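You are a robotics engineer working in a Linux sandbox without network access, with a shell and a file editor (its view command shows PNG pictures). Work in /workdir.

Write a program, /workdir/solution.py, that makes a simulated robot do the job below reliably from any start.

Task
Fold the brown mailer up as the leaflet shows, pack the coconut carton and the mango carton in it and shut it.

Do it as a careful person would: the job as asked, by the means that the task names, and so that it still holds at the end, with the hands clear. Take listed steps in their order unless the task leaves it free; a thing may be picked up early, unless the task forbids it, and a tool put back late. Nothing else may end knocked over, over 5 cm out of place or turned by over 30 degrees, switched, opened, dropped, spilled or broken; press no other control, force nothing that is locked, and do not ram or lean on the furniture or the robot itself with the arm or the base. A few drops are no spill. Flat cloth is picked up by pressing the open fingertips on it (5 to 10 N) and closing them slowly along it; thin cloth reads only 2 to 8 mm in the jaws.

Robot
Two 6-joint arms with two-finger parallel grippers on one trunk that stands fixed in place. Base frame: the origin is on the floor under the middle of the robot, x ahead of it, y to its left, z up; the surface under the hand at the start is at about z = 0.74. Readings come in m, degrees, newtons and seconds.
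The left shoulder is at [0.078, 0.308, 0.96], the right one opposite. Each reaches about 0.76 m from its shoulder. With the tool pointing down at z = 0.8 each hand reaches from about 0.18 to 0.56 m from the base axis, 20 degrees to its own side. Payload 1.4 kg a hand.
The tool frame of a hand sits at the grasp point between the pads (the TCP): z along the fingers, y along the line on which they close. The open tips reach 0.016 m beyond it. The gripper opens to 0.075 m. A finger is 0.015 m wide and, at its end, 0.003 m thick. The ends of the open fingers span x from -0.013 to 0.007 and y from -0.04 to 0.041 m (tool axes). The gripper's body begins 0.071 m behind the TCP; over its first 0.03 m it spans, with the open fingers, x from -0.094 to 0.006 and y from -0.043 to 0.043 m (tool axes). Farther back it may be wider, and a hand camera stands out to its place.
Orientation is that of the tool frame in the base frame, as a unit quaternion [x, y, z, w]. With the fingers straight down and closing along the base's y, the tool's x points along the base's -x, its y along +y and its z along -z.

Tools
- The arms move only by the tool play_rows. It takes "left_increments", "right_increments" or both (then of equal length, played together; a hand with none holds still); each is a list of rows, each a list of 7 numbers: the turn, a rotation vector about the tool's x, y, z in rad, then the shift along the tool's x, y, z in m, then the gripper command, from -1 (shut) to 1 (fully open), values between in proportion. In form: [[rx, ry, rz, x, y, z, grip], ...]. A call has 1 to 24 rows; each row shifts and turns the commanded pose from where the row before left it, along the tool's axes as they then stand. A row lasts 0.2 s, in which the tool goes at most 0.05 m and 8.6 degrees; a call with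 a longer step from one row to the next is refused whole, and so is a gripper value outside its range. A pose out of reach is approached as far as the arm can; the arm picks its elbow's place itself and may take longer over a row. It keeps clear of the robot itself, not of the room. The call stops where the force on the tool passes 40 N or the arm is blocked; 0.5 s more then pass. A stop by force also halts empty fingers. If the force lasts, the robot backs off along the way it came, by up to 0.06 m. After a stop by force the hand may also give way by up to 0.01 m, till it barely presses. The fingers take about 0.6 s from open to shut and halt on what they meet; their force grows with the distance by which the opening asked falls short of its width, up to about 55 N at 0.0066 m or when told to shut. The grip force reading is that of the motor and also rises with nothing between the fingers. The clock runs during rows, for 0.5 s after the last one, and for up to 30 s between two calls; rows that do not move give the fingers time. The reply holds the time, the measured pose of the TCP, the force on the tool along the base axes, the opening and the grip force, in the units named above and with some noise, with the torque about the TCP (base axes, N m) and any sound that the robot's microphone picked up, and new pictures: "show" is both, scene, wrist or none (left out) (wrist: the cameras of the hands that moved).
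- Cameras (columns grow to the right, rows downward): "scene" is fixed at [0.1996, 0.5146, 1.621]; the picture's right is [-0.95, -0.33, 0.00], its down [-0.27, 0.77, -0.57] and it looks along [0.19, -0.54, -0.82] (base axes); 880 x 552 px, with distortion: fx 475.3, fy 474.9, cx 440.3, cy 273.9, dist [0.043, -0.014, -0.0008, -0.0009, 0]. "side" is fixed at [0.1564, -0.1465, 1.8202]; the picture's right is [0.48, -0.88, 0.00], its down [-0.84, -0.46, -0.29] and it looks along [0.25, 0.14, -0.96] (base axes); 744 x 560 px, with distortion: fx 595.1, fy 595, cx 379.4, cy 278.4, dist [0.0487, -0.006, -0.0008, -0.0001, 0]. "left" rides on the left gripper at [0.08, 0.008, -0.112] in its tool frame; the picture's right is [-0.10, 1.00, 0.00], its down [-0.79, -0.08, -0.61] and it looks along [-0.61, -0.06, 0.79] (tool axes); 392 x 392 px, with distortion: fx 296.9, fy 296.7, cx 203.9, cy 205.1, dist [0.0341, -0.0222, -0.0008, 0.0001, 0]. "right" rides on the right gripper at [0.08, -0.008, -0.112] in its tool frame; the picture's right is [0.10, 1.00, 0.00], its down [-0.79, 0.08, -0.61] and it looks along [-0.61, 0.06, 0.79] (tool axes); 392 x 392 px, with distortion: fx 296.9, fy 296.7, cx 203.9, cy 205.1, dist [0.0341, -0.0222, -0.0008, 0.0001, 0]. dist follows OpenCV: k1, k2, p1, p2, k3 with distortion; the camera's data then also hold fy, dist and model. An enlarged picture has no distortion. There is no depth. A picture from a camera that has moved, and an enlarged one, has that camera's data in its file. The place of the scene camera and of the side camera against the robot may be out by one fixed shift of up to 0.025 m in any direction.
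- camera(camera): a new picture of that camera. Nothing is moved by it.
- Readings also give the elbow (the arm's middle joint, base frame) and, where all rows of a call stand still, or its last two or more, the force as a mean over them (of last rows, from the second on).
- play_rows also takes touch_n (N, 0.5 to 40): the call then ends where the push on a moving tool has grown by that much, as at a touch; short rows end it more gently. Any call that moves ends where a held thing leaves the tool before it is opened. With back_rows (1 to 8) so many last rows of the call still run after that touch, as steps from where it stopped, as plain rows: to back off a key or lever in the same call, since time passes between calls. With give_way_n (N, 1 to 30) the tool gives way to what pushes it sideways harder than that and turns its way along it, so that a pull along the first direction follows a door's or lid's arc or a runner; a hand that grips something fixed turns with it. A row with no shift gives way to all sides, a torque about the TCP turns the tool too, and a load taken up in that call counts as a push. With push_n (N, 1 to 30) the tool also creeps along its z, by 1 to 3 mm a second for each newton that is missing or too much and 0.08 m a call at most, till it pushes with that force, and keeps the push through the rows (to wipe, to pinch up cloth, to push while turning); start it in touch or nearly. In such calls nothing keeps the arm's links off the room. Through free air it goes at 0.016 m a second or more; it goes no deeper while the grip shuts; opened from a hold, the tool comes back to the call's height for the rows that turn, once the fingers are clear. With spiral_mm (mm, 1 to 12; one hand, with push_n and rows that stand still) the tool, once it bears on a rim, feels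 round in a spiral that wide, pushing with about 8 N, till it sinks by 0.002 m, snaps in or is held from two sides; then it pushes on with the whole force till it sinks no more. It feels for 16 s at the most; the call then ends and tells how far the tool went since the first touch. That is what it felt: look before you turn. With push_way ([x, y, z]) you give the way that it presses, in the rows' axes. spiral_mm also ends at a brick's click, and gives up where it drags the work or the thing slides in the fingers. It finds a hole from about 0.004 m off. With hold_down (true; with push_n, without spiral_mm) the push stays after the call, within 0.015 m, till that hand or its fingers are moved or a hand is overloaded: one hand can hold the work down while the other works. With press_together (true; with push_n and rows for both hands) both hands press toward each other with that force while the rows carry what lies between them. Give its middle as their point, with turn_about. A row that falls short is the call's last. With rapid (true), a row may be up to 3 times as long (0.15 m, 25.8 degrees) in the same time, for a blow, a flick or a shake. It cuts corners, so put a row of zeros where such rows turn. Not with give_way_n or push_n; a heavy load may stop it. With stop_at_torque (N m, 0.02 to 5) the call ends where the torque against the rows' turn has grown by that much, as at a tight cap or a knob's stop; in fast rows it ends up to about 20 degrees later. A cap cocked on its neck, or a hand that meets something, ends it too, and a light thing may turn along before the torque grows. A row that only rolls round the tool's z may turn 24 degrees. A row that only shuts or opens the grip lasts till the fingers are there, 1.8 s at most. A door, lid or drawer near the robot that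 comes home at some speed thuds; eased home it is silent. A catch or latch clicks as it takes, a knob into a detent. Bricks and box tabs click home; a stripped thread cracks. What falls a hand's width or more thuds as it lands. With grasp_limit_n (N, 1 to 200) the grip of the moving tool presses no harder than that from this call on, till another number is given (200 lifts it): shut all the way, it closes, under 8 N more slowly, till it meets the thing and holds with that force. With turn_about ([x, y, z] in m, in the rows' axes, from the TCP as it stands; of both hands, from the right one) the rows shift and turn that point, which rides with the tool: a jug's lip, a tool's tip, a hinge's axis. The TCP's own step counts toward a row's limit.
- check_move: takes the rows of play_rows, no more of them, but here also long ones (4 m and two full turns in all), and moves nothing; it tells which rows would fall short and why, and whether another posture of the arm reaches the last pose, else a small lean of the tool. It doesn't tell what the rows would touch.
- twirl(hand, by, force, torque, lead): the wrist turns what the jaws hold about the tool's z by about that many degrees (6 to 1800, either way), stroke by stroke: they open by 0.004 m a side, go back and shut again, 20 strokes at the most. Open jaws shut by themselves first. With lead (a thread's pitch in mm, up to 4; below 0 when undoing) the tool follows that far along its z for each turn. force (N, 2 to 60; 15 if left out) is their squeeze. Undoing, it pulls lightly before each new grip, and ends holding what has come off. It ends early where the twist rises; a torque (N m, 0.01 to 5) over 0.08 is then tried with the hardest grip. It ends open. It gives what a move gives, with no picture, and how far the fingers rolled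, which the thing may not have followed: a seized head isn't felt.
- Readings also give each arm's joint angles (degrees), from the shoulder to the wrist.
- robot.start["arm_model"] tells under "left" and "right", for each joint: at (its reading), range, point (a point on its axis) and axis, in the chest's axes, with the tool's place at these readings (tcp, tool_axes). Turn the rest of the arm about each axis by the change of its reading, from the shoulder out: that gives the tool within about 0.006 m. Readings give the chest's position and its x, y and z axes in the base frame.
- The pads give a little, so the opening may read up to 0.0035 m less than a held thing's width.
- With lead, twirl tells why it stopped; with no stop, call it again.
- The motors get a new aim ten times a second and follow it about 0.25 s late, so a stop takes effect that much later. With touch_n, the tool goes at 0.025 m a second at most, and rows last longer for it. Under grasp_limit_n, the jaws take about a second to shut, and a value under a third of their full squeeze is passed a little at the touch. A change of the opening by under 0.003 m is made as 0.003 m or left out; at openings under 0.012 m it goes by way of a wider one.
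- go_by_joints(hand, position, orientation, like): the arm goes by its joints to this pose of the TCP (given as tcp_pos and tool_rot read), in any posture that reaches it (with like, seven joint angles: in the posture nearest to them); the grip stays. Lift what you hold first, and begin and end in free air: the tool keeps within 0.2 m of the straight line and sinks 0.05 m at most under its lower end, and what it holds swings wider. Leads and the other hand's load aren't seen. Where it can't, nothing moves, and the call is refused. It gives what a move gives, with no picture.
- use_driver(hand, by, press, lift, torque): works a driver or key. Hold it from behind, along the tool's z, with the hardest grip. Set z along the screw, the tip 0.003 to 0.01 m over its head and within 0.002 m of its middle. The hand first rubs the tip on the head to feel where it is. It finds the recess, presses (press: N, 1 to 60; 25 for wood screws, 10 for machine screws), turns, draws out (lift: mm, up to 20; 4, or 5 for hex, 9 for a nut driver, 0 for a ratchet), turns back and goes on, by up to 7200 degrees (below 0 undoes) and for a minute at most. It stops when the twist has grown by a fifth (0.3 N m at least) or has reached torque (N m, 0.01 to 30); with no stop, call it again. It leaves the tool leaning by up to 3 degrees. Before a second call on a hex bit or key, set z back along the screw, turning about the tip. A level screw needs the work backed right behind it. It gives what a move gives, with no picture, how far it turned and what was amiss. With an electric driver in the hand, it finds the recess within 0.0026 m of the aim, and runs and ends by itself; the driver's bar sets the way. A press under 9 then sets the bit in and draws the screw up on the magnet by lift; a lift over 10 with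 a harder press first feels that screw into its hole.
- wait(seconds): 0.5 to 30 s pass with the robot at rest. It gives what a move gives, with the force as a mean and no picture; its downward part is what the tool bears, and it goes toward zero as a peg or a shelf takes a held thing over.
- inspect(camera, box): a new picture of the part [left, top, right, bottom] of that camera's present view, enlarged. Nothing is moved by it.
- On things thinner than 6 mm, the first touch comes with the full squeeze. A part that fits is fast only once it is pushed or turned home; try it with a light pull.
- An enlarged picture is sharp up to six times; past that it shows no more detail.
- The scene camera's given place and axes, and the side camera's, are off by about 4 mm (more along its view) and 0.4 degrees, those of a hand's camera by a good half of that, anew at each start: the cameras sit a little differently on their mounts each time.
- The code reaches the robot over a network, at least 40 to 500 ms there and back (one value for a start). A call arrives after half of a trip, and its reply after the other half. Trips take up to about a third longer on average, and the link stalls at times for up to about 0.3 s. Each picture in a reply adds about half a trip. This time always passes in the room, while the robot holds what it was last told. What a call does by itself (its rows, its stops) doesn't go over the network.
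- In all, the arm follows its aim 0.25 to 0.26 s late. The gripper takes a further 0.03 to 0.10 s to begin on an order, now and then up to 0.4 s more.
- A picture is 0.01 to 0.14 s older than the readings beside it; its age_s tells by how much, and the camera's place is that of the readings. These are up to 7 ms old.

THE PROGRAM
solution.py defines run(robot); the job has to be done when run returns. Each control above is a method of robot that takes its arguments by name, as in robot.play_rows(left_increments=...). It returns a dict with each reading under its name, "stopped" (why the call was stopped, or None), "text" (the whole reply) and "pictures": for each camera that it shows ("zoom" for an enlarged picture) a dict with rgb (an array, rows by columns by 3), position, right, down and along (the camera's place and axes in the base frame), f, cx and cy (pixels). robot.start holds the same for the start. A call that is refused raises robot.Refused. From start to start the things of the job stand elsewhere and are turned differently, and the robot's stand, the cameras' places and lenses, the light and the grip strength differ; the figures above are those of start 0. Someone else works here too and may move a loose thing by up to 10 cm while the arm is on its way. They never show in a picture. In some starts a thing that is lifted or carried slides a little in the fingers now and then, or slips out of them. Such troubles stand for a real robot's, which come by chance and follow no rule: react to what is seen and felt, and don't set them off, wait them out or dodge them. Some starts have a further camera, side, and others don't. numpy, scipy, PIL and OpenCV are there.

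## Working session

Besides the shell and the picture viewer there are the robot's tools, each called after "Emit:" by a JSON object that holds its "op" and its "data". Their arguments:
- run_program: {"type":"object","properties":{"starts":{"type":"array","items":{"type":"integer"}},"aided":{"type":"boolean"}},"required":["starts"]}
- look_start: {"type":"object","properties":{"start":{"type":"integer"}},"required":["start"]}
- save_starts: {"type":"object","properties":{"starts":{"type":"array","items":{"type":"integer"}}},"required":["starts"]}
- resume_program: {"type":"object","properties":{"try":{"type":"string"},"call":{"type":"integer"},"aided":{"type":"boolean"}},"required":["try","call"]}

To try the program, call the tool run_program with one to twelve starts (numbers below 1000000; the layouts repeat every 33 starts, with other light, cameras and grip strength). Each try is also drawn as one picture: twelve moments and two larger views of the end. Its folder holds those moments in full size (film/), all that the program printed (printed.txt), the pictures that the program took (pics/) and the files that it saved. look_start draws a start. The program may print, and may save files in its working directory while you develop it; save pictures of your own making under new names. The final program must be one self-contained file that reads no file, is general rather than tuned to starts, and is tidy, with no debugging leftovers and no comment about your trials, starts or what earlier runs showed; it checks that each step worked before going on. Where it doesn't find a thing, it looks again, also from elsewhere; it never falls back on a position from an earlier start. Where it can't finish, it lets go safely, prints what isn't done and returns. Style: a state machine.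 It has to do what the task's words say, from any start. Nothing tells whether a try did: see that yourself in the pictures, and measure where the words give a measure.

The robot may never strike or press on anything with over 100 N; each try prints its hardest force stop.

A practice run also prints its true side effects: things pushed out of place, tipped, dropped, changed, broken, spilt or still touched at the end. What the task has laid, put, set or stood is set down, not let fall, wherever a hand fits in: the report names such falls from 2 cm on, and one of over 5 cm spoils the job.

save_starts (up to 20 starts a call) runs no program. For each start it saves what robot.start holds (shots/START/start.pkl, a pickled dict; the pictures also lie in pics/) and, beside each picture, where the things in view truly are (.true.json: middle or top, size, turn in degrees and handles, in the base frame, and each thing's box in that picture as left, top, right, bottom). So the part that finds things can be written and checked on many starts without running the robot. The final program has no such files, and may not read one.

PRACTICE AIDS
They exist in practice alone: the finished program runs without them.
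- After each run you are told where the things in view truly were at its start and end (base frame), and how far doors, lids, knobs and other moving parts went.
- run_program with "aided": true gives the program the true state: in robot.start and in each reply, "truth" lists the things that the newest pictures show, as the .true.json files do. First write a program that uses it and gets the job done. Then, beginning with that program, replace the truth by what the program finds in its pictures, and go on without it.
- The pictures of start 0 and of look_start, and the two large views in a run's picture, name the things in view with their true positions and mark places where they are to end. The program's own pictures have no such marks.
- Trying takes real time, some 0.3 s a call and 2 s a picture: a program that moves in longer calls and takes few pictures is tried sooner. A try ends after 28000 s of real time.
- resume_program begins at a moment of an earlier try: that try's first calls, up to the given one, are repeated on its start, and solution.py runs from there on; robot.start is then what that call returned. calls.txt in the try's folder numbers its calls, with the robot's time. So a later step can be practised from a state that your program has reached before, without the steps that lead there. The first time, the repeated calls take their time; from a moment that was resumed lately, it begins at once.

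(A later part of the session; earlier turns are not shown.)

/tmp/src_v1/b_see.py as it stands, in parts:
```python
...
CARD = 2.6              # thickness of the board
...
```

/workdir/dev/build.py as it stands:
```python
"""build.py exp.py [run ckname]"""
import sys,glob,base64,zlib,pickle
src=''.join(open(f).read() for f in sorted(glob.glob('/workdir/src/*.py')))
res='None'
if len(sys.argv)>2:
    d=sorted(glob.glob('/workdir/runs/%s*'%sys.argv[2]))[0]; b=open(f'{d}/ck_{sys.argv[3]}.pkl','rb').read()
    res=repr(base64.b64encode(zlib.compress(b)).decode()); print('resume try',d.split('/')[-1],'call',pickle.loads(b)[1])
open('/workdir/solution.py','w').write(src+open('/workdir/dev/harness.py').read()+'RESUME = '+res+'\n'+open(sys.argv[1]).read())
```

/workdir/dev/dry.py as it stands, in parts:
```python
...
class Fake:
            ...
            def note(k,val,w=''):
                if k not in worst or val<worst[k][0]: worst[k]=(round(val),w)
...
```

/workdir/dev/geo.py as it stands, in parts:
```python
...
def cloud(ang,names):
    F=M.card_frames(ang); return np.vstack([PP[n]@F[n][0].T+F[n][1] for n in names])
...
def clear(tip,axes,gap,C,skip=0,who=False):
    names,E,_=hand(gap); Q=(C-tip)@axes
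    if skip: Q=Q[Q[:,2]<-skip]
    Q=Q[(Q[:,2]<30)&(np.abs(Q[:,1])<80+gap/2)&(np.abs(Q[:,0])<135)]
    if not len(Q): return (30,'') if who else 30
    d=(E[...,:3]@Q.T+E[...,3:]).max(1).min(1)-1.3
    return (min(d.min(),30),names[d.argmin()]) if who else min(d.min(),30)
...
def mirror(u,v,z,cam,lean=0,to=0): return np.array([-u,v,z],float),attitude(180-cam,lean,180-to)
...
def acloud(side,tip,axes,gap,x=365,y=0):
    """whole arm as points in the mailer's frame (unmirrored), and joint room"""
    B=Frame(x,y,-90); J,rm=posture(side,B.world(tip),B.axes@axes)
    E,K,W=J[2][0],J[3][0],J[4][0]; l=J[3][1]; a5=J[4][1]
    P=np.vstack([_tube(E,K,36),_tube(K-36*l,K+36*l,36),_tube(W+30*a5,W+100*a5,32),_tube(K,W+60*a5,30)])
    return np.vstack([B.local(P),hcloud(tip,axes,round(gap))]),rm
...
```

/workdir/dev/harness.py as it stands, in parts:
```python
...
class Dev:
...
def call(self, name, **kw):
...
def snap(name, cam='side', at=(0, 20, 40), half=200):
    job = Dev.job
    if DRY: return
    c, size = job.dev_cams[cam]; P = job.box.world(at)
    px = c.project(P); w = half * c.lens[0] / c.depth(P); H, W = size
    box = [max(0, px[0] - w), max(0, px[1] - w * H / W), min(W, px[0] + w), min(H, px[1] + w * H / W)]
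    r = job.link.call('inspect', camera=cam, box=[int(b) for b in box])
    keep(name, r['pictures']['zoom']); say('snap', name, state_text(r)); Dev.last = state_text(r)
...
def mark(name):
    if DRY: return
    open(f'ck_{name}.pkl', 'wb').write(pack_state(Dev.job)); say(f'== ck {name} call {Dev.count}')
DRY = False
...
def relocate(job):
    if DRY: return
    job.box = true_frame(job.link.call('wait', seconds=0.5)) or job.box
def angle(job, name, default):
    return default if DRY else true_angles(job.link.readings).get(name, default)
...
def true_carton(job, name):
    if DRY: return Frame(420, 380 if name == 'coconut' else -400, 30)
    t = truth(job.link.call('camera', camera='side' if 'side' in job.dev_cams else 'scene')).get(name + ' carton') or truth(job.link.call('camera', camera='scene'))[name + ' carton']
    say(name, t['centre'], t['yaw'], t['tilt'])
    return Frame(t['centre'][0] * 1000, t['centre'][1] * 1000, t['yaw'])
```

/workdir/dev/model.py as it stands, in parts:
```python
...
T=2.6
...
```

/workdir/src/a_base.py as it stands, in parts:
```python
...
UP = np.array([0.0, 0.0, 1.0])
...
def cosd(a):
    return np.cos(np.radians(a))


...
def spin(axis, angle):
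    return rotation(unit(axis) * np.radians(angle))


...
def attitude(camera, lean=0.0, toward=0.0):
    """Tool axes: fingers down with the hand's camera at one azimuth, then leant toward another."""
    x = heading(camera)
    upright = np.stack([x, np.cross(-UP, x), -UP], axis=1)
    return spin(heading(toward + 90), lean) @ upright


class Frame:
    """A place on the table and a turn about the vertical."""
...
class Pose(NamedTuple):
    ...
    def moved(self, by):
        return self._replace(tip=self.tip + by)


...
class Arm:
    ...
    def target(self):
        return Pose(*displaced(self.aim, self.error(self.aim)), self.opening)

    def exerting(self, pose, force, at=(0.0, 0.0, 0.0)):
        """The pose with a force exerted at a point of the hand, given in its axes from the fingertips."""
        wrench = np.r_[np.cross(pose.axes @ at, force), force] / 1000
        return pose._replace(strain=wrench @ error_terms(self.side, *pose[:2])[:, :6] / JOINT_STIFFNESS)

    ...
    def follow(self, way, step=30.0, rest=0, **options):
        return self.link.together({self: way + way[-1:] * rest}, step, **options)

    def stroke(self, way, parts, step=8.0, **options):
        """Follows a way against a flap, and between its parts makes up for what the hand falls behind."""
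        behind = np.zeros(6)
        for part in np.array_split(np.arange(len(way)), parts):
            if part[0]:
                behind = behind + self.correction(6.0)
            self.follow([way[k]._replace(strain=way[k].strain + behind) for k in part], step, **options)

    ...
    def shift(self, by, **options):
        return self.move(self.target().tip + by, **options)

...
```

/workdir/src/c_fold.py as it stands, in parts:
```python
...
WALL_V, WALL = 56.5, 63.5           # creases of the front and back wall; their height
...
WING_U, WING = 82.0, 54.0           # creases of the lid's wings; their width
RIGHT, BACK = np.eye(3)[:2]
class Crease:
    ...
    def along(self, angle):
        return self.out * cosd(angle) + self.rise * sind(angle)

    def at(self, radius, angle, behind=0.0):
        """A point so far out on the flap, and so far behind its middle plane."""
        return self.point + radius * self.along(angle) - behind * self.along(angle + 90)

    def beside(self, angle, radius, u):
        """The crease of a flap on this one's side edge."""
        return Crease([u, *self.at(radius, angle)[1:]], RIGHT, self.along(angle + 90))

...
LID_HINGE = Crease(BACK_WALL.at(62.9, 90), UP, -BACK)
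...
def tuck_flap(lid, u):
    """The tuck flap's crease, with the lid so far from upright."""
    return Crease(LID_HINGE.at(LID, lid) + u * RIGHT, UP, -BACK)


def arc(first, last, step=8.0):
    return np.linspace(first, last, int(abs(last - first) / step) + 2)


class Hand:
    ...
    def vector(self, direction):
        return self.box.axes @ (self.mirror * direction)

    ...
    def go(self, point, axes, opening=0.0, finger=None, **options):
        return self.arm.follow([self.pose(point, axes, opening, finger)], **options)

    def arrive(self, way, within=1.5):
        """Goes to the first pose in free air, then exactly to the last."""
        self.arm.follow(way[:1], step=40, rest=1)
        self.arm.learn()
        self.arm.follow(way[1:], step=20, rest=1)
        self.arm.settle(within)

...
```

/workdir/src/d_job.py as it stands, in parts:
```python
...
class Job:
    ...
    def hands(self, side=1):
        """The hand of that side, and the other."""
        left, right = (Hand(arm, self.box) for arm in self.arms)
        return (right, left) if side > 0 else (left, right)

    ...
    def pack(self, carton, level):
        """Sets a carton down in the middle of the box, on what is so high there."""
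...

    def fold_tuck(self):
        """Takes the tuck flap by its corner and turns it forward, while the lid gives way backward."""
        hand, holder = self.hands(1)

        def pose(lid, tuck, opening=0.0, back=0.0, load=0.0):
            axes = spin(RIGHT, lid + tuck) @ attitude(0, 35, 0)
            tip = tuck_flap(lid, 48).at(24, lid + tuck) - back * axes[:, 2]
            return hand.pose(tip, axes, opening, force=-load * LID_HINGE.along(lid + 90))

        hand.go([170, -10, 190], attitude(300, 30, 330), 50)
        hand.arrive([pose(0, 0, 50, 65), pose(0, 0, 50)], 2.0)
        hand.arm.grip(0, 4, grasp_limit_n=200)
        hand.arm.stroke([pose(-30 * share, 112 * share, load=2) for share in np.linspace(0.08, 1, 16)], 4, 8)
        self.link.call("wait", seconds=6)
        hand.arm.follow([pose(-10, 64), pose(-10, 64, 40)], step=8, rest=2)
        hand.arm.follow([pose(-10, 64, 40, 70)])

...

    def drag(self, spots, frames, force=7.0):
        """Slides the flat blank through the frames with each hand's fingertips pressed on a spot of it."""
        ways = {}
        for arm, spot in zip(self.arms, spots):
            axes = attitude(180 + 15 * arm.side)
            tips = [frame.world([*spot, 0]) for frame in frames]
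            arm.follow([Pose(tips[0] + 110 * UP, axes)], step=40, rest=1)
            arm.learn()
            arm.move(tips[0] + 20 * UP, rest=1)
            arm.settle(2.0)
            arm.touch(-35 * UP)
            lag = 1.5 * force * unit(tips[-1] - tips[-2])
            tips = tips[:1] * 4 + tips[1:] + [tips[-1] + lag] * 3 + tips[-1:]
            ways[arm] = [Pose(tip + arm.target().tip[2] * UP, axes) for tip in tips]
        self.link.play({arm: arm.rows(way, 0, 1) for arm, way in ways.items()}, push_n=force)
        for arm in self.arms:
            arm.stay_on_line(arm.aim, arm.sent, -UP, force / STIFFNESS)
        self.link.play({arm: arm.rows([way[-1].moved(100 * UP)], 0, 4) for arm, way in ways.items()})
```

```bash
cd /workdir; for f in pre e e3 e4 e5 e6 g4; do echo "#### $f"; cat /tmp/$f.py; done; cat dev/sheet.py; ls runs | tail -5; ls runs/059*
```

```text
#### pre
def experiment0(job):
    hand, holder = job.hands(1)
    job.start_front_wall(); job.flatten_front_ear(15); job.bend_front_wall(10, 152, 8)
#### e
def experiment(job):
    Dev.quiet = True
    hand, holder = job.hands(1)
    hand.go([150, -80, 120], attitude(230, 15, 0))
    holder.rise(40)
    holder.press(55, 28, attitude(270, 10, 0))
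    job.turn_front_ear(1, 87); relocate(job); note(job, 'fe')
    job.turn_back_ear(1); relocate(job); note(job, 'be'); mark('be')
    Dev.quiet = False
    job.bend_side(1)
    relocate(job); note(job, 'strip'); mark('strip')
    hand, holder = job.hands(1)
    Dev.quiet = True
    holder.rise(100); holder.go([150, -20, 130], attitude(270))
    hand.go([50, -28, 150], attitude(270, 16, 270))
    hand.press(50, -28, attitude(270, 16, 270)); relocate(job)
    job.turn_front_ear(-1, 85); note(job, 'fe')
    job.turn_back_ear(-1); relocate(job); note(job, 'be'); mark('ears')
    hand, holder = job.hands(1)
    holder.go([130, 80, 100], attitude(270))
    job.raise_back_wall(); relocate(job); note(job, 'back'); mark('back')
    Dev.quiet = False
    job.nudge_front_wall(1); note(job, 'nudged'); mark('nudged')
#### e3
def experiment(job):
    Dev.quiet = False; Dev.all = True
    hand, holder = job.hands(1)
    hand.go([130, -30, 150], attitude(270, 30, 270), 75)
    job.roll_side(1, 35); mark('rolled')
    job.seat_side(1); mark('seated')
#### e4
def experiment(job):
    Dev.quiet = False; Dev.all = True
    job.roll_side(-1, 35); mark('rolledL')
    job.seat_side(-1); mark('seatedL')
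    hand, holder = job.hands(-1)
    for h in (hand, holder):
        h.arm.grip(26); h.arm.follow([h.arm.target()], step=6); h.arm.shift(h.vector([0, -40, 90]))
    note(job, 'sides'); relocate(job)
    for a in job.arms: job.park(a)
    mark('sides'); snap('a', 'side'); snap('b', 'scene')
#### e5
def experiment(job):
    Dev.quiet = False; Dev.all = True
    if DRY:
        h = job.hands(-1)[0]; h.go([90, 23, 18], ROLL_AXES); h = job.hands(1)[0]; h.go([90, 23, 18], ROLL_AXES)
    job.let_go_of_side(1); relocate(job)
    job.fold_tuck(); note(job, 'tuck'); mark('tuck'); snap('t', 'side')
    job.let_go_of_side(-1); relocate(job)
    for h in job.hands(1): h.go([200, -20, 170], attitude(320, 40, 350), 56)
    mark('prewings')
    job.tuck_wings(angle(job, 'lid', -10)); note(job, 'wings'); mark('wings'); snap('w', 'side')
#### e6
def experiment(job):
    Dev.quiet = False; Dev.all = True
    job.let_go_of_side(-1); relocate(job)
    c = [true_carton(job, n) for n in ('coconut', 'mango')]
    job.hands(1)[0].go([220, -40, 170], attitude(320, 20, 350), 56)
    job.pack(c[0], CARD); relocate(job); job.hands(-1)[0].go([220, -40, 170], attitude(320, 20, 350), 56)
    job.pack(c[1], CARD + 21); relocate(job)
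    for h in job.hands(1): h.go([200, -20, 170], attitude(320, 40, 350), 56)
    c = [true_carton(job, n) for n in ('coconut', 'mango')]
    mark('prewings'); snap('p', 'side')
    job.tuck_wings(angle(job, 'lid', -7)); note(job, 'wings'); mark('wings'); snap('w', 'side')
#### g4
exec(open('/workdir/dev/geo.py').read())
BOX=dict(front=90,back=90,outR=90,outL=90,topR=90,topL=90,inR=90,inL=90,feR=90,feL=90,beR=90,beL=90)
B=Frame(378,0,-90)
def slab(P):
    W=B.world(P); return np.linalg.norm(np.maximum(0,np.c_[W[:,0]-165,W[:,2]-130]),axis=1).min()
print('holder')
for lean in (35,45,55):
  for u,z in ((40,45),(50,45),(30,42)):
    tip,A=np.array([u,-56.5,z]),attitude(0,lean,0)
    P,rm=acloud(1,tip,A,30,378)
    print(lean,u,z,'room %d slab %d'%(rm,slab(P)),[clear(tip,A,g,cloud(dict(BOX,wR=92,lid=l),['topR','inR','wR','lid'])).round() for g,l in((30,0),(3,0),(3,15))], 'low',low(tip,A,30).round())
hp=mirror(45,-56.5,45,0,45,0); H,rm=acloud(-1,*hp,3,378); T=cKDTree(H)
print('fork')
for lean in (50,60,70):
    out=[]
    for u,v,g in ((116,78+28,56),(120,56+28,56),(100,20+28,56),(66,20+28,56),(36,45,27)):
        A=attitude(0,lean,0); tip=np.array([u,v,124.])
        P,rm=acloud(1,tip,A,g,378)
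        out.append('%3d/%3d/%3d'%(rm,min(99,T.query(P)[0].min()),clear(tip,A,g,cloud(BOX,['topR','outR']))))
    print(lean,out)
print('tuck')
for side_lean in (20,30,40):
  for u in (10,25,40):
    for L,Tk in ((-28,110),):
        out=[]
        for t,r in ((0,75),(0,24),(.5,24),(.8,24),(1,24)):
            f=tuck_flap(L*t,u); a=(L+Tk)*t
            A=spin(RIGHT,a)@attitude(0,side_lean,0)
            tip=f.at(24,a)-A[:,2]*(r-24)
            P,rm=acloud(1,tip,A,4,378)
            C=cloud(dict(BOX,lid=L*t,tuck=Tk*t,wR=92,wL=92),['wR','wL'])
            out.append('%3d/%3d/%3d'%(rm,min(99,T.query(P)[0].min()),clear(tip,A,4,C)))
        print(side_lean,u,L,Tk,out)
print('chain')
for lean,to in ((20,300),(35,280),(45,290)):
    out=[]
    for L,Tk in ((-7,60),(20,62),(45,70),(52,90),(58,115),(68,108)):
        A=attitude(0,lean,to); tip=tuck_flap(L,5).at(35,L+Tk,1.5)
        P,rm=acloud(1,tip,A,0,378)
        C=cloud(dict(BOX,lid=L,tuck=Tk,wR=92,wL=92),['tuck','lid','front'])
        out.append('%3d/%3d/%3d/%3d'%(rm,min(99,T.query(P)[0].min()),clear(tip,A,0,C,10),slab(P)))
    print(lean,to,out)
import sys,pickle,cv2,numpy as np,glob
run=sorted(glob.glob('/workdir/runs/*'))[-1] if sys.argv[1]=='-' else glob.glob('/workdir/runs/%s*'%sys.argv[1])[0]
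o=pickle.load(open(run+'/out.pkl','rb'))
cols=int(sys.argv[2]); W=int(sys.argv[3]); keys=sys.argv[4:] or list(o)
H=int(W*0.72); ims=[]
for k in keys:
    im=o[k]['rgb']; sc=min(W/im.shape[1],H/im.shape[0]); im=cv2.resize(im,None,fx=sc,fy=sc,interpolation=cv2.INTER_AREA)
    im=(255*(im/255.)**0.75).astype(np.uint8)
    c=np.zeros((H,W,3),np.uint8); c[:im.shape[0],:im.shape[1]]=im[:H,:W]
    cv2.putText(c,k,(4,16),0,0.55,(255,255,0),2); ims.append(c)
while len(ims)%cols: ims.append(np.zeros((H,W,3),np.uint8))
cv2.imwrite('/tmp/a.png',np.vstack([np.hstack(ims[i:i+cols]) for i in range(0,len(ims),cols)])[:,:,::-1])
055_start32
056_start32
057_start32
058_start32
059_start32
calls.txt
ck_prewings.pkl
ck_wings.pkl
data.pkl
film
film.png
full.txt
log.txt
out.pkl
pics
printed.txt
solution.py
```

```bash
cd /workdir; cat runs/059_start32/log.txt | tail -45 | cut -c1-300; cat runs/059_start32/printed.txt | tail -30; cat dev/model.py; cat dev/dry.py
```

```text
#437 892s r tip 411 62 107 |e -1 7 -1 |F 1 -0 -2 |g 45  
#438 896s r tip 145 -28 114 |e -5 -3 -1 |F -1 2 -1 |g 45  [384 -1 1 -91/0] back=89 feL=90 feR=90 front=90 lid=-7 outL=90 outR=90 topL=90 topR=90 tuck=62
#439 898s r tip -11 -10 110 |e -11 -2 0 |F 4 -3 -1 |g 45  [387 -2 1 -90/0] back=89 feL=90 feR=90 front=90 inL=90 lid=-8 outL=90 outR=90 topL=90 topR=90 tuck=60
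#440 900s r tip 4 -6 41 |e 4 -4 -3 |F -0 -0 1 |g 45  [388 -2 3 -90/1] back=89 feL=90 feR=90 front=90 inL=90 lid=-7 outL=90 outR=90 topL=90 topR=90 tuck=70
#441 901s r tip 0 -4 43 |e 0 -2 -0 |F 3 -3 0 |g 45  [388 -2 1 -90/0] back=89 feL=90 feR=90 front=90 inL=90 lid=-8 outL=90 outR=90 topL=90 topR=90 tuck=68
#442 902s r tip 2 -2 43 |e 2 0 -0 |F 3 -3 -0 |g 45  
#443 904s r tip -2 -1 43 |e -2 1 -1 |F 3 -3 -0 |g 45  [388 -2 1 -90/0] back=89 feL=90 feR=90 front=90 inL=90 lid=-8 outL=90 outR=90 topL=90 topR=90 tuck=67
#444 906s r tip -1 -3 28 |e -1 -1 0 |F 2 -2 2 |g 45  [388 -2 1 -90/0] back=89 feL=90 feR=90 front=90 inL=90 lid=-8 outL=90 outR=90 topL=90 topR=90 tuck=84
#445 907s r tip -2 -3 27 |e -2 -1 -1 |F -1 1 2 |g 56  [388 -2 1 -90/0] back=89 feL=90 feR=90 front=90 inL=90 lid=-8 outL=90 outR=90 topL=90 topR=90 tuck=86
#446 910s r tip -4 -3 108 |e -4 3 -2 |F 0 0 -1 |g 56  [388 -2 1 -90/0] back=89 feL=90 feR=90 front=90 inL=90 lid=-7 outL=90 outR=90 topL=90 topR=90 tuck=56
#447 912s r tip 174 -33 132 |e 4 2 2 |F -1 2 0 |g 56  [388 -2 1 -90/0] feL=90 feR=90 front=90 inL=90 lid=-7 outL=90 outR=90 topL=90 topR=90 tuck=56
#449 916s r tip 207 -16 169 |e 7 4 -1 |F 0 1 -0 |g 56  
#450 917s l tip -196 -31 170 |e 4 -11 -0 |F -0 -1 0 |g 56  
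coconut [0.381, -0.005, 0.753] 91.0 0
mango [0.378, 0.004, 0.774] -91.0 0
== ck prewings call 452
snap p [388 -2 1 -90/0] beL=90 beR=90 feL=90 feR=90 inL=90 inR=89 outL=90 outR=90 topL=90 topR=90
#454 921s r tip 163 69 151 |e 4 -0 -7 |F -1 -3 -1 |g 56  [388 -2 1 -90/0] beR=90 feL=90 feR=90 inR=89 lid=-7 outL=90 outR=90 topL=90 topR=90 tuck=56
#455 923s r tip 110 64 131 |e 1 -2 -5 |F 1 3 0 |g 56  [388 -2 1 -90/0] back=89 beR=90 feL=90 feR=90 inR=89 lid=-7 outR=90 topL=90 topR=90 tuck=56
#456 924s r tip 109 69 138 |e 0 3 3 |F -1 -2 -2 |g 56  
#457 925s r tip 108 66 137 |e -1 -1 1 |F -0 -1 2 |g 56  
#458 927s l tip -155 61 161 |e 4 -8 3 |F 2 -3 0 |g 56  [388 -2 1 -90/0] beL=90 beR=90 feR=90 inR=89 lid=-7 outL=90 outR=90 topL=90 topR=90 tuck=56
#459 929s l tip -109 67 139 |e -0 0 3 |F -1 3 -0 |g 56  [388 -2 1 -90/0] beL=90 beR=90 inL=90 inR=89 lid=-7 outL=90 outR=90 topL=90 topR=90 tuck=56
#460 930s l tip -109 67 136 |e 0 1 0 |F -1 1 -1 |g 56  
#461 932s l tip -108 66 135 |e 1 0 -0 |F -0 2 0 |g 2  [385 -2 2 -91/0] beL=90 beR=90 inL=90 inR=89 lid=-7 outL=90 outR=90 topL=90 topR=90 tuck=56
#461 932s r tip 109 64 135 |e -0 -1 -1 |F 1 2 0 |g 2  
#462 933s l tip -108 66 135 |e 1 0 -0 |F -1 2 0 |g 2  
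#462 933s r tip 109 64 135 |e -0 -2 -1 |F 0 3 -0 |g 2  
#463 936s l tip -97 39 134 |e 6 -1 -2 |F -1 -0 4 |g 2  [372 -5 8 -94/5] beL=90 beR=90 feL=90 inL=90 inR=89 lid=3 outL=90 outR=90 topL=90 topR=90 wL=42 wR=34
#463 936s r tip 107 30 138 |e 4 -11 1 |F 1 2 -2 |g 2  
#464 939s l tip -78 28 131 |e 10 5 -3 |F -1 -1 4 |g 2  [383 -4 2 -97/0] beL=90 beR=90 inL=90 inR=89 lid=5 outL=90 outR=90 topL=90 topR=90 tuck=56 wL=85 wR=70
#464 939s r tip 96 12 132 |e 8 -12 -1 |F 3 -1 -2 |g 2  
#465 942s l tip -58 13 126 |e -1 9 -6 |F -3 -0 -1 |g 60  [381 4 3 -98/1] beL=90 feL=90 inL=90 inR=89 outL=90 outR=90 topL=90 topR=90 tuck=56 wL=100 wR=62
#465 942s r tip 66 0 140 |e 8 -3 8 |F 2 0 -2 |g 60  
#466 944s l tip -76 -1 132 |e 3 10 -2 |F -1 -3 0 |g 70  [394 18 2 -111/0] beR=90 feL=90 inL=90 inR=89 lid=2 outL=90 outR=90 topL=90 topR=90 tuck=56 wL=120 wR=34
#466 944s r tip 80 -7 140 |e 1 4 6 |F 1 -1 0 |g 70  
#467 947s l tip -75 -30 115 |e 4 6 -0 |F -0 2 -1 |g 70  [379 23 1 -121/0] beR=90 feL=90 front=90 inL=90 inR=89 lid=3 outR=90 topL=90 topR=90 tuck=56 wL=64 wR=34
#467 947s r tip 77 -40 124 |e -2 -5 8 |F 1 2 -1 |g 70  
#468 949s l tip -73 -48 84 |e 6 4 -0 |F 0 0 1 |g 70  [369 24 1 -127/0] beR=90 feL=90 feR=90 front=90 inL=90 inR=89 outL=90 outR=90 topL=90 topR=90 wL=64 wR=34
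#468 949s r tip 78 -59 94 |e -1 -6 11 |F 2 -0 2 |g 70  
#470 957s l tip -122 -47 109 |e 3 6 0 |F 0 -1 -0 |g 70  [369 24 1 -127/0] beL=90 beR=90 feL=90 front=90 inL=90 inR=89 outL=90 outR=90 topL=90 topR=90 wL=64 wR=34
#470 957s r tip 124 -56 117 |e 0 -3 8 |F 0 0 -1 |g 70  
wings [369 24 1 -127/0] beL=90 beR=90 feL=90 front=90 inL=90 inR=89 outL=90 outR=90 topL=90 topR=90 wL=64 wR=34
== ck wings call 471
snap w [369 24 1 -127/0] feL=90 feR=90 front=90 inL=90 outL=90 outR=90 topL=90 topR=90 tuck=56 wL=64 wR=34
"""offline geometry: hand, arm, card; viewer"""
import numpy as np, cv2
from scipy.spatial import ConvexHull, cKDTree
from scipy.spatial.transform import Rotation as Rot
exec(open('/workdir/dev/lib0.py').read())
def box(x,y,z): return np.array([[a,b,c] for a in x for b in y for c in z],float)
def cyl(p,q,r,n=10):
    p,q=np.array(p,float),np.array(q,float); d=unit(q-p); a=unit(np.cross(d,[.3,.5,.81])); b=np.cross(d,a)
    ring=[r*(a*np.cos(t)+b*np.sin(t)) for t in np.arange(n)*2*np.pi/n]
    return np.array([c+k for c in(p,q) for k in ring])
FING=[(0,-5,3),(8,-13,4),(30,-36,8),(42,-50,14),(60,-76,22),(68,-94,25),(78,-94,25)]
def hand_parts(gap,h='left'):
    P={}
    for sg in(1,-1):
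        for i,(a,b) in enumerate(zip(FING,FING[1:])):
            P['f%+d_%d'%(sg,i)]=np.array([[x,sg*(gap/2+y),16-s] for s,lo,th in(a,b) for x in(lo,6.5) for y in(0,th)],float)
    P['body']=box((-94,6),(-46,46),(-101,-62))
    P['motor']=cyl((-44,0,-101),(-44,0,-200),31)
    P['plug']=box((-98,-70),(-15,15),(-135,-105))
    P['cam']=box((76,104),np.array((-14,14))+8*SIDE[h],(-138,-108))
    P['stalk']=cyl((-15,0,-135),(85,8*SIDE[h],-125),6,6)
    return {k:v/1000 for k,v in P.items()}
def arm_parts(h,p,R,gap):
    P={k:p+v@R.T for k,v in hand_parts(gap,h).items()}
    q,room=ik(h,p,R); sg=SIDE[h]
    a=np.radians(-sg*q[0]); e=np.array([np.cos(a),np.sin(a),0]); l=np.array([-e[1],e[0],0]); Z=np.array([0,0,1.])
    d=lambda ang: e*np.sin(np.radians(ang))+Z*np.cos(np.radians(ang))
    S=np.array([0.06,0.3*sg,0.96])+0.02*e; E=S+0.264*d(q[1]); J=E+0.2522*d(q[1]+q[2]-13.77)
    n=d(q[1]+q[2]+q[3]); W=J+0.074*n; a5=d(q[1]+q[2]+q[3]-90)
    P['upper']=cyl(S,E,0.038); P['fore']=cyl(E,J,0.036); P['j4']=cyl(J-l*0.036,J+l*0.036,0.036)
    P['j5']=cyl(W+a5*0.03,W+a5*0.10,0.032); P['j45']=cyl(J,W+a5*0.06,0.03)
    return P
T=2.6
def mir(pts): return [(-x,y) for x,y in pts]
# name: parent, hinge point, axis, outline (flat, mm)
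def panels():
    D={'base':(None,None,None,[(-93,-56.5),(93,-56.5),(93,56.5),(-93,56.5)]),
    'front':('base',(0,-56.5),(-1,0),[(-91,-56.5),(-91,-120),(91,-120),(91,-56.5)]),
    'back':('base',(0,56.5),(1,0),[(-91,56.5),(91,56.5),(91,119.5),(-91,119.5)]),
    'lid':('back',(0,119.5),(1,0),[(-83,119.5),(83,119.5),(83,229),(-83,229)]),
    'tuck':('lid',(0,229),(1,0),[(-78,229),(78,229),(78,266),(72,280),(58,286),(-58,286),(-72,280),(-78,266)])}
    for n,sg in(('R',1),('L',-1)):
        f=(lambda p:p) if sg>0 else mir
        D['out'+n]=('base',(93*sg,0),(0,-sg),f([(93,-58),(156.5,-58),(156.5,58),(93,58)]))
        D['top'+n]=('out'+n,(156.5*sg,0),(0,-sg),f([(156.5,-54),(163,-54),(163,54),(156.5,54)]))
        D['in'+n]=('top'+n,(163*sg,0),(0,-sg),f([(163,-54),(224.5,-51),(224.5,51),(163,54)]))
        D['fe'+n]=('front',(89.5*sg,0),(0,-sg),f([(89.5,-60),(89.5,-118),(118,-116),(142.5,-101),(142.5,-64),(139,-60)]))
        D['be'+n]=('back',(89.5*sg,0),(0,-sg),f([(89.5,60),(139,60),(142.5,64),(142.5,101),(118,116),(89.5,118)]))
        D['w'+n]=('lid',(82*sg,0),(0,-sg),f([(82,122),(96,125),(110,134),(124,149),(136.5,169),(136.5,204),(82,223)]))
    return D
PAN=panels()
def card_frames(ang):
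    F={}
    for n,(par,hp,ax,_) in PAN.items():
        if par is None: F[n]=(np.eye(3),np.zeros(3)); continue
        Rp,tp=F[par]; c=np.array([*hp,T/2]); Q=Rot.from_rotvec(np.radians(ang.get(n,0))*np.array([*ax,0.])).as_matrix()
        F[n]=(Rp@Q,tp+Rp@(c-Q@c))
    return F
def card_parts(B,ang):
    F=card_frames(ang); out={}
    for n,(_,_,_,o) in PAN.items():
        R,t=F[n]; P=np.array([[x,y,z] for x,y in o for z in(0,T)])@R.T+t
        out[n]=B.c+P@B.R.T/1000
    return out
def sep(A,B,it=60):
    """distance between two convex point sets (0 if they overlap)"""
    w=A.mean(0)-B.mean(0); S=[]
    for _ in range(it):
        s=A[np.argmin(A@w)]-B[np.argmax(B@w)]
        nw=np.linalg.norm(w)
        if S and nw*nw-w@s<1e-5*nw: return nw
        S.append(s); M=np.array(S)
        from scipy.optimize import nnls
        x,_=nnls(np.vstack([M.T,np.ones(len(M))]),np.array([0,0,0,1.])); x/=x.sum(); w=x@M
        S=[p for p,k in zip(S,x) if k>1e-9]
        if np.linalg.norm(w)<1e-5: return 0.
    return np.linalg.norm(w)
def clearance(P,Q,lim=0.03):
    res=[]
    cb=lambda A:(A.min(0),A.max(0))
    PB={k:cb(v) for k,v in P.items()};QB={k:cb(v) for k,v in Q.items()}
    for a,A in P.items():
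        for b,Bq in Q.items():
            if np.linalg.norm(np.maximum(0,np.maximum(PB[a][0]-QB[b][1],QB[b][0]-PB[a][1])))>lim: continue
            d=sep(A,Bq)
            if d<lim: res.append((round(d*1000),a,b))
    return sorted(res)
def render(groups,centre,az,el,size=420,half=0.22):
    az,el=np.radians([az,el]); f=-np.array([np.cos(az)*np.cos(el),np.sin(az)*np.cos(el),np.sin(el)])
    r=unit(np.cross(f,[0,0,1])); d=np.cross(f,r); M=np.stack([r,d,f])
    im=np.full((size,size,3),235,np.uint8); zb=np.full((size,size),1e9); idb=np.full((size,size),-1); k=0
    for parts,col in groups:
        for name,P in parts.items():
            k+=1; Q=(P-centre)@M.T; Q[:,:2]=Q[:,:2]/half*size/2+size/2
            H=ConvexHull(P,qhull_options='QJ')
            for tri,eq in zip(H.simplices,H.equations):
                nn=M@eq[:3]
                if nn[2]>-1e-3: continue
                t=Q[tri]; x0,y0=np.maximum(t[:,:2].min(0).astype(int),0); x1,y1=np.minimum(t[:,:2].max(0).astype(int)+2,size)
                if x1<=x0 or y1<=y0: continue
                m=np.zeros((y1-y0,x1-x0),np.uint8); cv2.fillConvexPoly(m,np.round((t[:,:2]-[x0,y0])*8).astype(np.int32),1,shift=3)
                yy,xx=np.mgrid[y0:y1,x0:x1]; sc=half*2/size
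                z=np.clip(t[0,2]-((xx-t[0,0])*nn[0]+(yy-t[0,1])*nn[1])*sc/nn[2],t[:,2].min(),t[:,2].max())
                w=(m>0)&(z<zb[y0:y1,x0:x1]); zb[y0:y1,x0:x1][w]=z[w]; idb[y0:y1,x0:x1][w]=k if name[0]!='f' or name[1] not in '+-' else 1000+ord(name[1])
                im[y0:y1,x0:x1][w]=np.array(col)*(0.45+0.55*abs(nn@unit([.3,.6,.75])))
    e=(idb!=np.roll(idb,1,0))|(idb!=np.roll(idb,1,1)); im[e]=0
    return im
def view(B,ang,hands,views=((200,35),(180,0),(90,0)),size=380,half=0.2,cz=60):
    g=[(card_parts(B,ang),(90,170,230))]+[(arm_parts(h,*v),(230,150,120) if h=='left' else (130,220,130)) for h,v in hands.items()]
    return np.hstack([render(g,B(0,0,cz),a,e,size,half) for a,e in views])
"""ideal robot: runs solution.py's experiment, reports hand-hand, table, slab clearance and joint room"""
import sys,os,numpy as np,pickle
sys.path.insert(0,'/workdir/dev'); import model as M
from scipy.spatial.transform import Rotation as Rot
os.makedirs('/tmp/dry',exist_ok=True); os.chdir('/tmp/dry'); open('log.txt','w')
G={'__name__':'sol'}; exec(open('/workdir/solution.py').read(),G); G['DRY']=True
SLAB={'slab':M.box((-0.1,0.165),(-0.44,0.44),(0.81,0.872)),'pole':M.cyl((0,0,0.86),(0,0,1.6),0.04)}
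TRACE=[]; LABEL=['']
G['mark']=lambda n:(LABEL.__setitem__(0,n),print('--',n))
class Fake:
    class Refused(Exception): pass
    def __init__(s):
        s.start=pickle.load(open('/workdir/shots/32/start.pkl','rb')); s.start.pop('pictures'); s.n=0; s.t=0; s.load(s.start); s.frames=[]
    def load(s,r):
        s.P={h:[np.array(r[h+'_tcp_pos']),Rot.from_quat(r[h+'_tool_rot']).as_matrix(),r[h+'_finger_gap']*1000] for h in('left','right')}
    def reply(s,stop=None):
        r=dict(stopped=stop,text='',time_s=s.t,pictures={})
        for h,(p,R,g) in s.P.items(): r.update({h+'_tcp_pos':p,h+'_tool_rot':Rot.from_matrix(R).as_quat(),h+'_finger_gap':g/1000,h+'_contact_force':np.zeros(3),h+'_grasp_force':0,h+'_torque':np.zeros(3)})
        return r
    def wait(s,seconds): s.t+=seconds; return s.reply()
    def play_rows(s,left_increments=None,right_increments=None,**kw):
        s.n+=1; worst={}; stop=None
        inc={h:v for h,v in(('left',left_increments),('right',right_increments)) if v}
        N=len(list(inc.values())[0]); s.t+=0.2*N+0.7
        for i in range(N):
            for h,v in inc.items():
                p,R,g=s.P[h]; r=v[i]; assert np.linalg.norm(r[:3])<0.15 and np.linalg.norm(r[3:6])<0.05,r
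                s.P[h]=[p+R@r[3:6],R@Rot.from_rotvec(r[:3]).as_matrix(),(r[6]+1)*37.5]
            if 'touch_n' in kw and any(min(v[:,2].min() for v in M.arm_parts(h,*s.P[h]).values())<0.7415 for h in inc): stop='touch'; break
            if i%2 and i<N-1: continue
            A={h:M.arm_parts(h,*s.P[h]) for h in s.P}
            for h in inc: TRACE.append((LABEL[0],h,*s.P[h]))
            def note(k,val,w=''):
                if k not in worst or val<worst[k][0]: worst[k]=(round(val),w)
            for c in M.clearance(A['left'],A['right'],0.012)[:1]: note('HANDS',c[0],c[1:])
            for h in inc:
                for c in M.clearance({k:v for k,v in A[h].items() if k!='upper'},SLAB,0.012)[:1]: note('SLAB',c[0],c[1:])
                q,room=M.ik(h,*s.P[h][:2])
                if room<4: note('ROOM',room,q.round())
                for k,v in A[h].items():
                    if k[-2:]!='_0' and v[:,2].min()<0.745: note('TABLE',(v[:,2].min()-0.74)*1000,k)
        s.frames.append({h:list(v) for h,v in s.P.items()})
        if worst: print('call',s.n,[h[0] for h in inc],worst)
        return s.reply(stop)
G['Hand'].peel=lambda s,c,l,a,p,h,o=32.,**k: s.arm.follow([s.pose(c.at(r,an,b),a,o,c.out) for r,an,b in((l+5,0,-45),(l+5,0,0),(l,0,0),(l,13,0))])
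G['Arm'].exerting=lambda s,p,f,at=0:p; G['Hand'].feel=lambda s,p,a,o=0.,f=None:(s.go(p,a,o,f),p[2])[1]
G['Arm'].hold_down=lambda s,f:None
rb=Fake(); G['RESUME']=None; G['JOINT_FRICTION']=np.zeros(6); job=G['dev_job'](rb)
x=float(sys.argv[1]) if len(sys.argv)>1 else 378
job.box=G['Frame'](x,float(sys.argv[2]) if len(sys.argv)>2 else 0,-90)
G['experiment'](job); print('calls',rb.n,'time',round(rb.t)); pickle.dump(rb.frames,open('frames.pkl','wb'))
pickle.dump(TRACE,open('trace.pkl','wb'))
```

View /workdir/runs/059_start32/film.png

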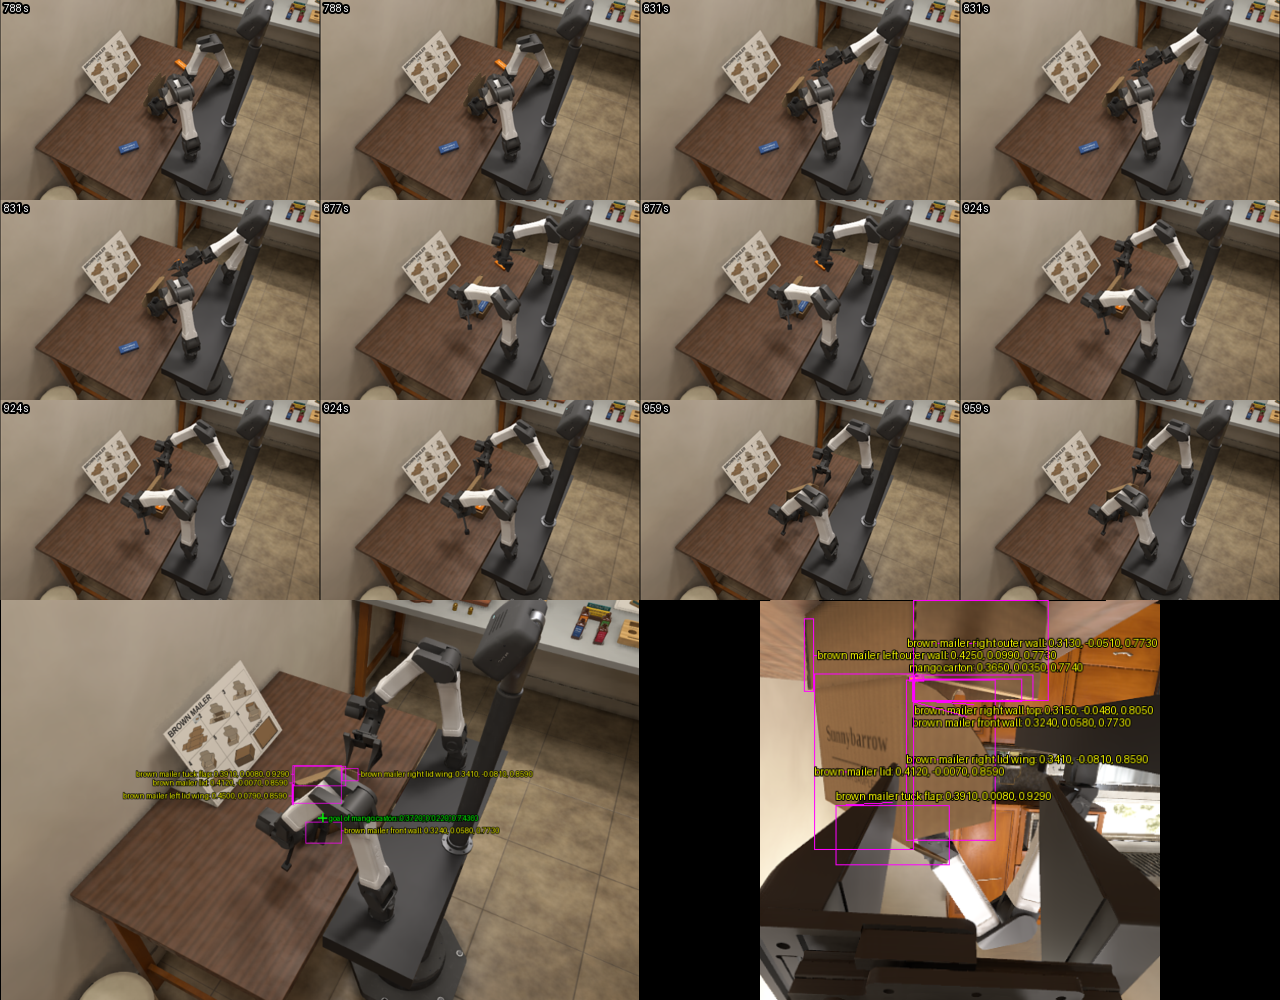

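```bash
cd /workdir; cat > /tmp/g5.py <<'EOF'
exec(open('/workdir/dev/geo.py').read())
BOX=dict(front=90,back=90,outR=90,outL=90,topR=90,topL=90,inR=90,inL=90,feR=90,feL=90,beR=90,beL=90)
B=Frame(378,0,-90)
hp=mirror(42,-56.5,45,0,45,0); H,rm=acloud(-1,*hp,3,378); T=cKDTree(H)
for lean in (60,66,72):
  for z in (120,130):
    out=[]
    for u,v,g in ((116,78+28,56),(120,56+28,56),(100,20+28,56),(66,22+28,56),(46,49,20)):
        A=attitude(0,lean,0); tip=np.array([u,v,z])
        P,rm=acloud(1,tip,A,g,378)
        C=cloud(dict(BOX,lid=0),['topR','outR','lid','tuck'])
        c=clear(tip,A,g+12,C,who=True)
        out.append('%3d/%3d/%3d %s z%d'%(rm,min(99,T.query(P)[0].min()),*c,P[:,2].min()))
    print(lean,z,out)
EOF
python /tmp/g5.py
```

```text
60 120 [' 28/ 99/ 27 f+1_0 z91', ' 28/ 99/ 30 f+1_0 z91', ' 29/ 99/ 24 f-1_0 z91', ' 31/ 99/ 19 body z91', ' 32/ 94/  1 body z91']
60 130 [' 28/ 99/ 27 f+1_0 z101', ' 28/ 99/ 30 f+1_0 z101', ' 29/ 99/ 24 f-1_0 z101', ' 31/ 99/ 24 body z101', ' 32/ 92/  6 body z101']
66 120 [' 22/ 99/ 27 f+1_0 z75', ' 22/ 99/ 30 f+1_0 z75', ' 23/ 99/ 24 f-1_0 z75', ' 25/ 99/ 26 f-1_1 z75', ' 26/ 96/  7 f-1_3 z75']
66 130 [' 22/ 99/ 27 f+1_0 z85', ' 22/ 99/ 30 f+1_0 z85', ' 23/ 99/ 24 f-1_0 z85', ' 25/ 99/ 26 f-1_1 z85', ' 26/ 93/  7 f-1_3 z85']
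72 120 [' 16/ 99/ 27 f+1_0 z59', ' 16/ 99/ 30 f+1_0 z59', ' 17/ 99/ 24 f-1_0 z59', ' 19/ 99/ 26 f-1_1 z59', ' 20/ 97/  7 f-1_3 z59']
72 130 [' 16/ 99/ 28 f+1_0 z69', ' 16/ 99/ 30 f+1_0 z69', ' 17/ 99/ 24 f-1_0 z69', ' 19/ 99/ 26 f-1_0 z69', ' 20/ 93/  7 f-1_3 z69']
```

```bash
cd /workdir; python - <<'EOF'
s=open('src/d_job.py').read()
a=s.index('    def fold_tuck(self):'); b=s.index('    def drag(self')
new='''    def hold_front_wall(self, side, force=16.0):
        """Grips the front wall near one end and bears down on it."""
        hand, _ = self.hands(side)
        grip = hand.pose([42, -WALL_V, 45], attitude(0, 45, 0), 34)
        hand.arrive([grip.moved(hand.vector([50, 0, 70])), grip.moved(hand.vector([24, 0, 28]))])
        hand.arm.follow([grip], step=8, rest=1)
        hand.arm.grip(0, 4, grasp_limit_n=200)
        hand.arm.follow([hand.arm.exerting(grip._replace(opening=0), -force * UP)], step=4, rest=2)

    def let_go_of_front_wall(self, side):
        hand, _ = self.hands(side)
        hand.arm.follow([hand.arm.exerting(hand.arm.target(), -4 * UP)], step=6)
        hand.arm.grip(30)
        hand.arm.shift(hand.vector([55, -6, 70]), step=15)

    def fold_wing(self, side, lid, gap=19.0):
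        """One finger pushes the wing round; the jaws then pinch it toward the lid, so that it will stay square."""
        hand, _ = self.hands(side)
        axes = attitude(0, 66, 0)

        def pose(angle, load=0.0, opening=56.0):
            wing = LID_HINGE.beside(lid + 2 * load * cosd(angle), 64, WING_U)
            return hand.pose(wing.at(38, angle, 3), axes, opening, -BACK, load * wing.along(angle + 90))

        start = pose(-24)
        hand.arrive([start.moved(hand.vector([50, 0, 25])), start], 2.0)
        hand.arm.stroke([pose(angle, 2.0) for angle in arc(-10, 115)], 3, 8)
        pinch = LID_HINGE.at(64, lid) + [46, 1.3 - gap / 2, 0]
        hand.arm.follow([hand.pose(pinch + [6, 0, 0], axes, 48), hand.pose(pinch, axes, gap)], step=4, rest=3)
        self.link.call("wait", seconds=6)
        hand.arm.follow([hand.pose(pinch + [4, -4, 0], axes, 50), pose(112), pose(85), pose(85).moved(hand.vector([60, 0, 15]))], step=8)

    def fold_tuck(self, lid, back=-28.0, over=110.0):
        """Takes the tuck flap by its corner and turns it forward, while the lid gives way backward."""
        hand, holder = self.hands(1)

        def pose(lid, tuck, opening=0.0, back=0.0, load=0.0):
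            axes = spin(RIGHT, lid + tuck) @ attitude(0, 33, 0)
            tip = tuck_flap(lid, 30).at(24, lid + tuck) - back * axes[:, 2]
            return hand.pose(tip, axes, opening, force=-load * LID_HINGE.along(lid + 90))

        hand.go([170, 10, 230], attitude(0, 40, 0), 50)
        hand.arrive([pose(lid, 0, 50, 65), pose(lid, 0, 50)], 2.0)
        hand.arm.grip(0, 4, grasp_limit_n=200)
        hand.arm.stroke([pose(lid + (back - lid) * share, over * share, load=2) for share in np.linspace(0.08, 1, 16)], 4, 8)
        self.link.call("wait", seconds=6)
        hand.arm.follow([pose(-10, 62), pose(-10, 62, 40)], step=8, rest=2)
        hand.arm.follow([pose(-10, 62, 40, 70)])

'''
open('src/d_job.py','w').write(s[:a]+new+s[b:])
EOF
cat > /tmp/e7.py <<'EOF'
def experiment(job):
    Dev.quiet = True
    relocate(job)
    c = [true_carton(job, n) for n in ('coconut', 'mango')]
    if not DRY:
        job.pack(c[0], CARD); relocate(job)
        job.pack(c[1], CARD + 21); relocate(job)
    for h in job.hands(1): h.go([200, -20, 170], attitude(0, 40, 0), 56)
    note(job, 'packed'); mark('packed')
    Dev.quiet = False; Dev.all = True
    for side in (-1, 1):
        job.hold_front_wall(-side); relocate(job)
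        job.fold_wing(side, angle(job, 'lid', 0)); note(job, 'wing'); snap('w%d' % side, 'side')
        if side < 0: job.let_go_of_front_wall(-side); relocate(job)
        mark('wing%d' % side)
    relocate(job)
    job.fold_tuck(angle(job, 'lid', 0)); note(job, 'tuck'); mark('tuck'); snap('t', 'side')
EOF
python dev/build.py /tmp/e7.py 057 sides && python dev/dry.py
```

```text
resume try 057_start32 call 402
-- packed
-- wing-1
-- wing1
-- tuck
calls 39 time 93
```

Emit:
{"op": "resume_program", "data": {"try": "057_start32", "call": 402, "aided": true}}

```text
start 32: the program ran to its end; ended at 1003 s after 95 calls; force stops 0; side effects: mailer front is still touched; picture: runs/060_start32/film.png
truly, at the start (base frame, m): brown mailer middle [0.347, -0.007, 0.741], turned -97.0 degrees; coconut carton middle [0.411, 0.362, 0.75], turned -127.0 degrees; brown mailer inside top [0.351, -0.007, 0.743], turned -97.0 degrees; mango carton middle [0.432, -0.413, 0.75], turned 156.0 degrees; brown mailer left inner wall middle [0.369, 0.186, 0.741], turned to 0.0 degrees (shut 90.0, open 0.0); brown mailer left wall top middle [0.365, 0.152, 0.741], turned to 0.0 degrees (shut 90.0, open 0.0); brown mailer right inner wall middle [0.325, -0.2, 0.741], turned to 0.0 degrees (shut 90.0, open 0.0); brown mailer right wall top middle [0.329, -0.166, 0.741], turned to 0.0 degrees (shut 90.0, open 0.0); brown mailer left outer wall middle [0.361, 0.117, 0.741], turned to -0.0 degrees (shut 90.0, open 0.0); brown mailer right outer wall middle [0.333, -0.131, 0.741], turned to -0.0 degrees (shut 90.0, open 0.0); brown mailer right back ear middle [0.42, -0.131, 0.741], turned to 0.0 degrees (shut 90.0, open 0.0); brown mailer left front ear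 middle [0.274, 0.117, 0.741], turned to -0.0 degrees (shut 90.0, open 0.0); brown mailer left back ear middle [0.446, 0.097, 0.741], turned to 0.0 degrees (shut 90.0, open 0.0); brown mailer right front ear middle [0.248, -0.111, 0.741], turned to -0.0 degrees (shut 90.0, open 0.0); brown mailer right lid wing middle [0.509, -0.131, 0.741], turned to 0.0 degrees (shut 90.0, open 0.0); brown mailer back wall middle [0.435, -0.017, 0.741], turned to -0.0 degrees (shut 90.0, open 0.0)
truly, at the end (base frame, m): brown mailer middle [0.38, -0.041, 0.742], turned -86.0 degrees; coconut carton middle [0.384, -0.042, 0.754], turned 99.0 degrees; brown mailer inside top [0.384, -0.041, 0.743], turned -86.0 degrees; mango carton middle [0.362, -0.11, 0.805], turned -92.0 degrees; brown mailer left front ear middle [0.343, 0.046, 0.771], turned to 89.5 degrees (shut 90.0, open 0.0); brown mailer front wall middle [0.324, -0.045, 0.773], turned to 90.8 degrees (shut 90.0, open 0.0); brown mailer left wall top middle [0.374, 0.049, 0.804], turned to 90.7 degrees (shut 90.0, open 0.0); brown mailer left inner wall middle [0.374, 0.045, 0.773], turned to 88.6 degrees (shut 90.0, open 0.0); brown mailer left outer wall middle [0.374, 0.052, 0.773], turned to 89.6 degrees (shut 90.0, open 0.0); brown mailer left back ear middle [0.406, 0.051, 0.772], turned to 89.5 degrees (shut 90.0, open 0.0); brown mailer tuck flap middle [0.43, -0.038, 0.931], turned to 58.1 degrees (shut 90.0, open 0.0); brown mailer left lid wing middle [0.416, 0.042, 0.862], turned to 92.4 degrees (shut 90.0, open 0.0); brown mailer right lid wing middle [0.427, -0.119, 0.862], turned to 93.7 degrees (shut 90.0, open 0.0); brown mailer back wall middle [0.437, -0.037, 0.773], turned to 89.3 degrees (shut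 90.0, open 0.0); brown mailer lid middle [0.444, -0.037, 0.859], turned to -6.7 degrees (shut 90.0, open 0.0); brown mailer right inner wall middle [0.386, -0.127, 0.774], turned to 90.0 degrees (shut 90.0, open 0.0)
truly, parts that move: brown mailer left inner wall turns from 90 (shut) to 0 (open) degrees: 0 at the start, 0 to 89.9 on the way, 88.6 at the end; brown mailer left wall top turns from 90 (shut) to 0 (open) degrees: 0 at the start, 0 to 90.8 on the way, 90.7 at the end; brown mailer right inner wall turns from 90 (shut) to 0 (open) degrees: 0 at the start, 0 to 90 on the way, 90 at the end; brown mailer right wall top turns from 90 (shut) to 0 (open) degrees: 0 at the start, 0 to 90.4 on the way, 89.3 at the end; brown mailer left outer wall turns from 90 (shut) to 0 (open) degrees: -0 at the start, -0 to 90 on the way, 89.6 at the end; brown mailer right outer wall turns from 90 (shut) to 0 (open) degrees: -0 at the start, -0 to 90.1 on the way, 89.6 at the end; brown mailer right back ear turns from 90 (shut) to 0 (open) degrees: 0 at the start, 0 to 0 on the way, 0 at the end; brown mailer left front ear turns from 90 (shut) to 0 (open) degrees: -0 at the start, -0 to 89.6 on the way, 89.5 at the end
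```

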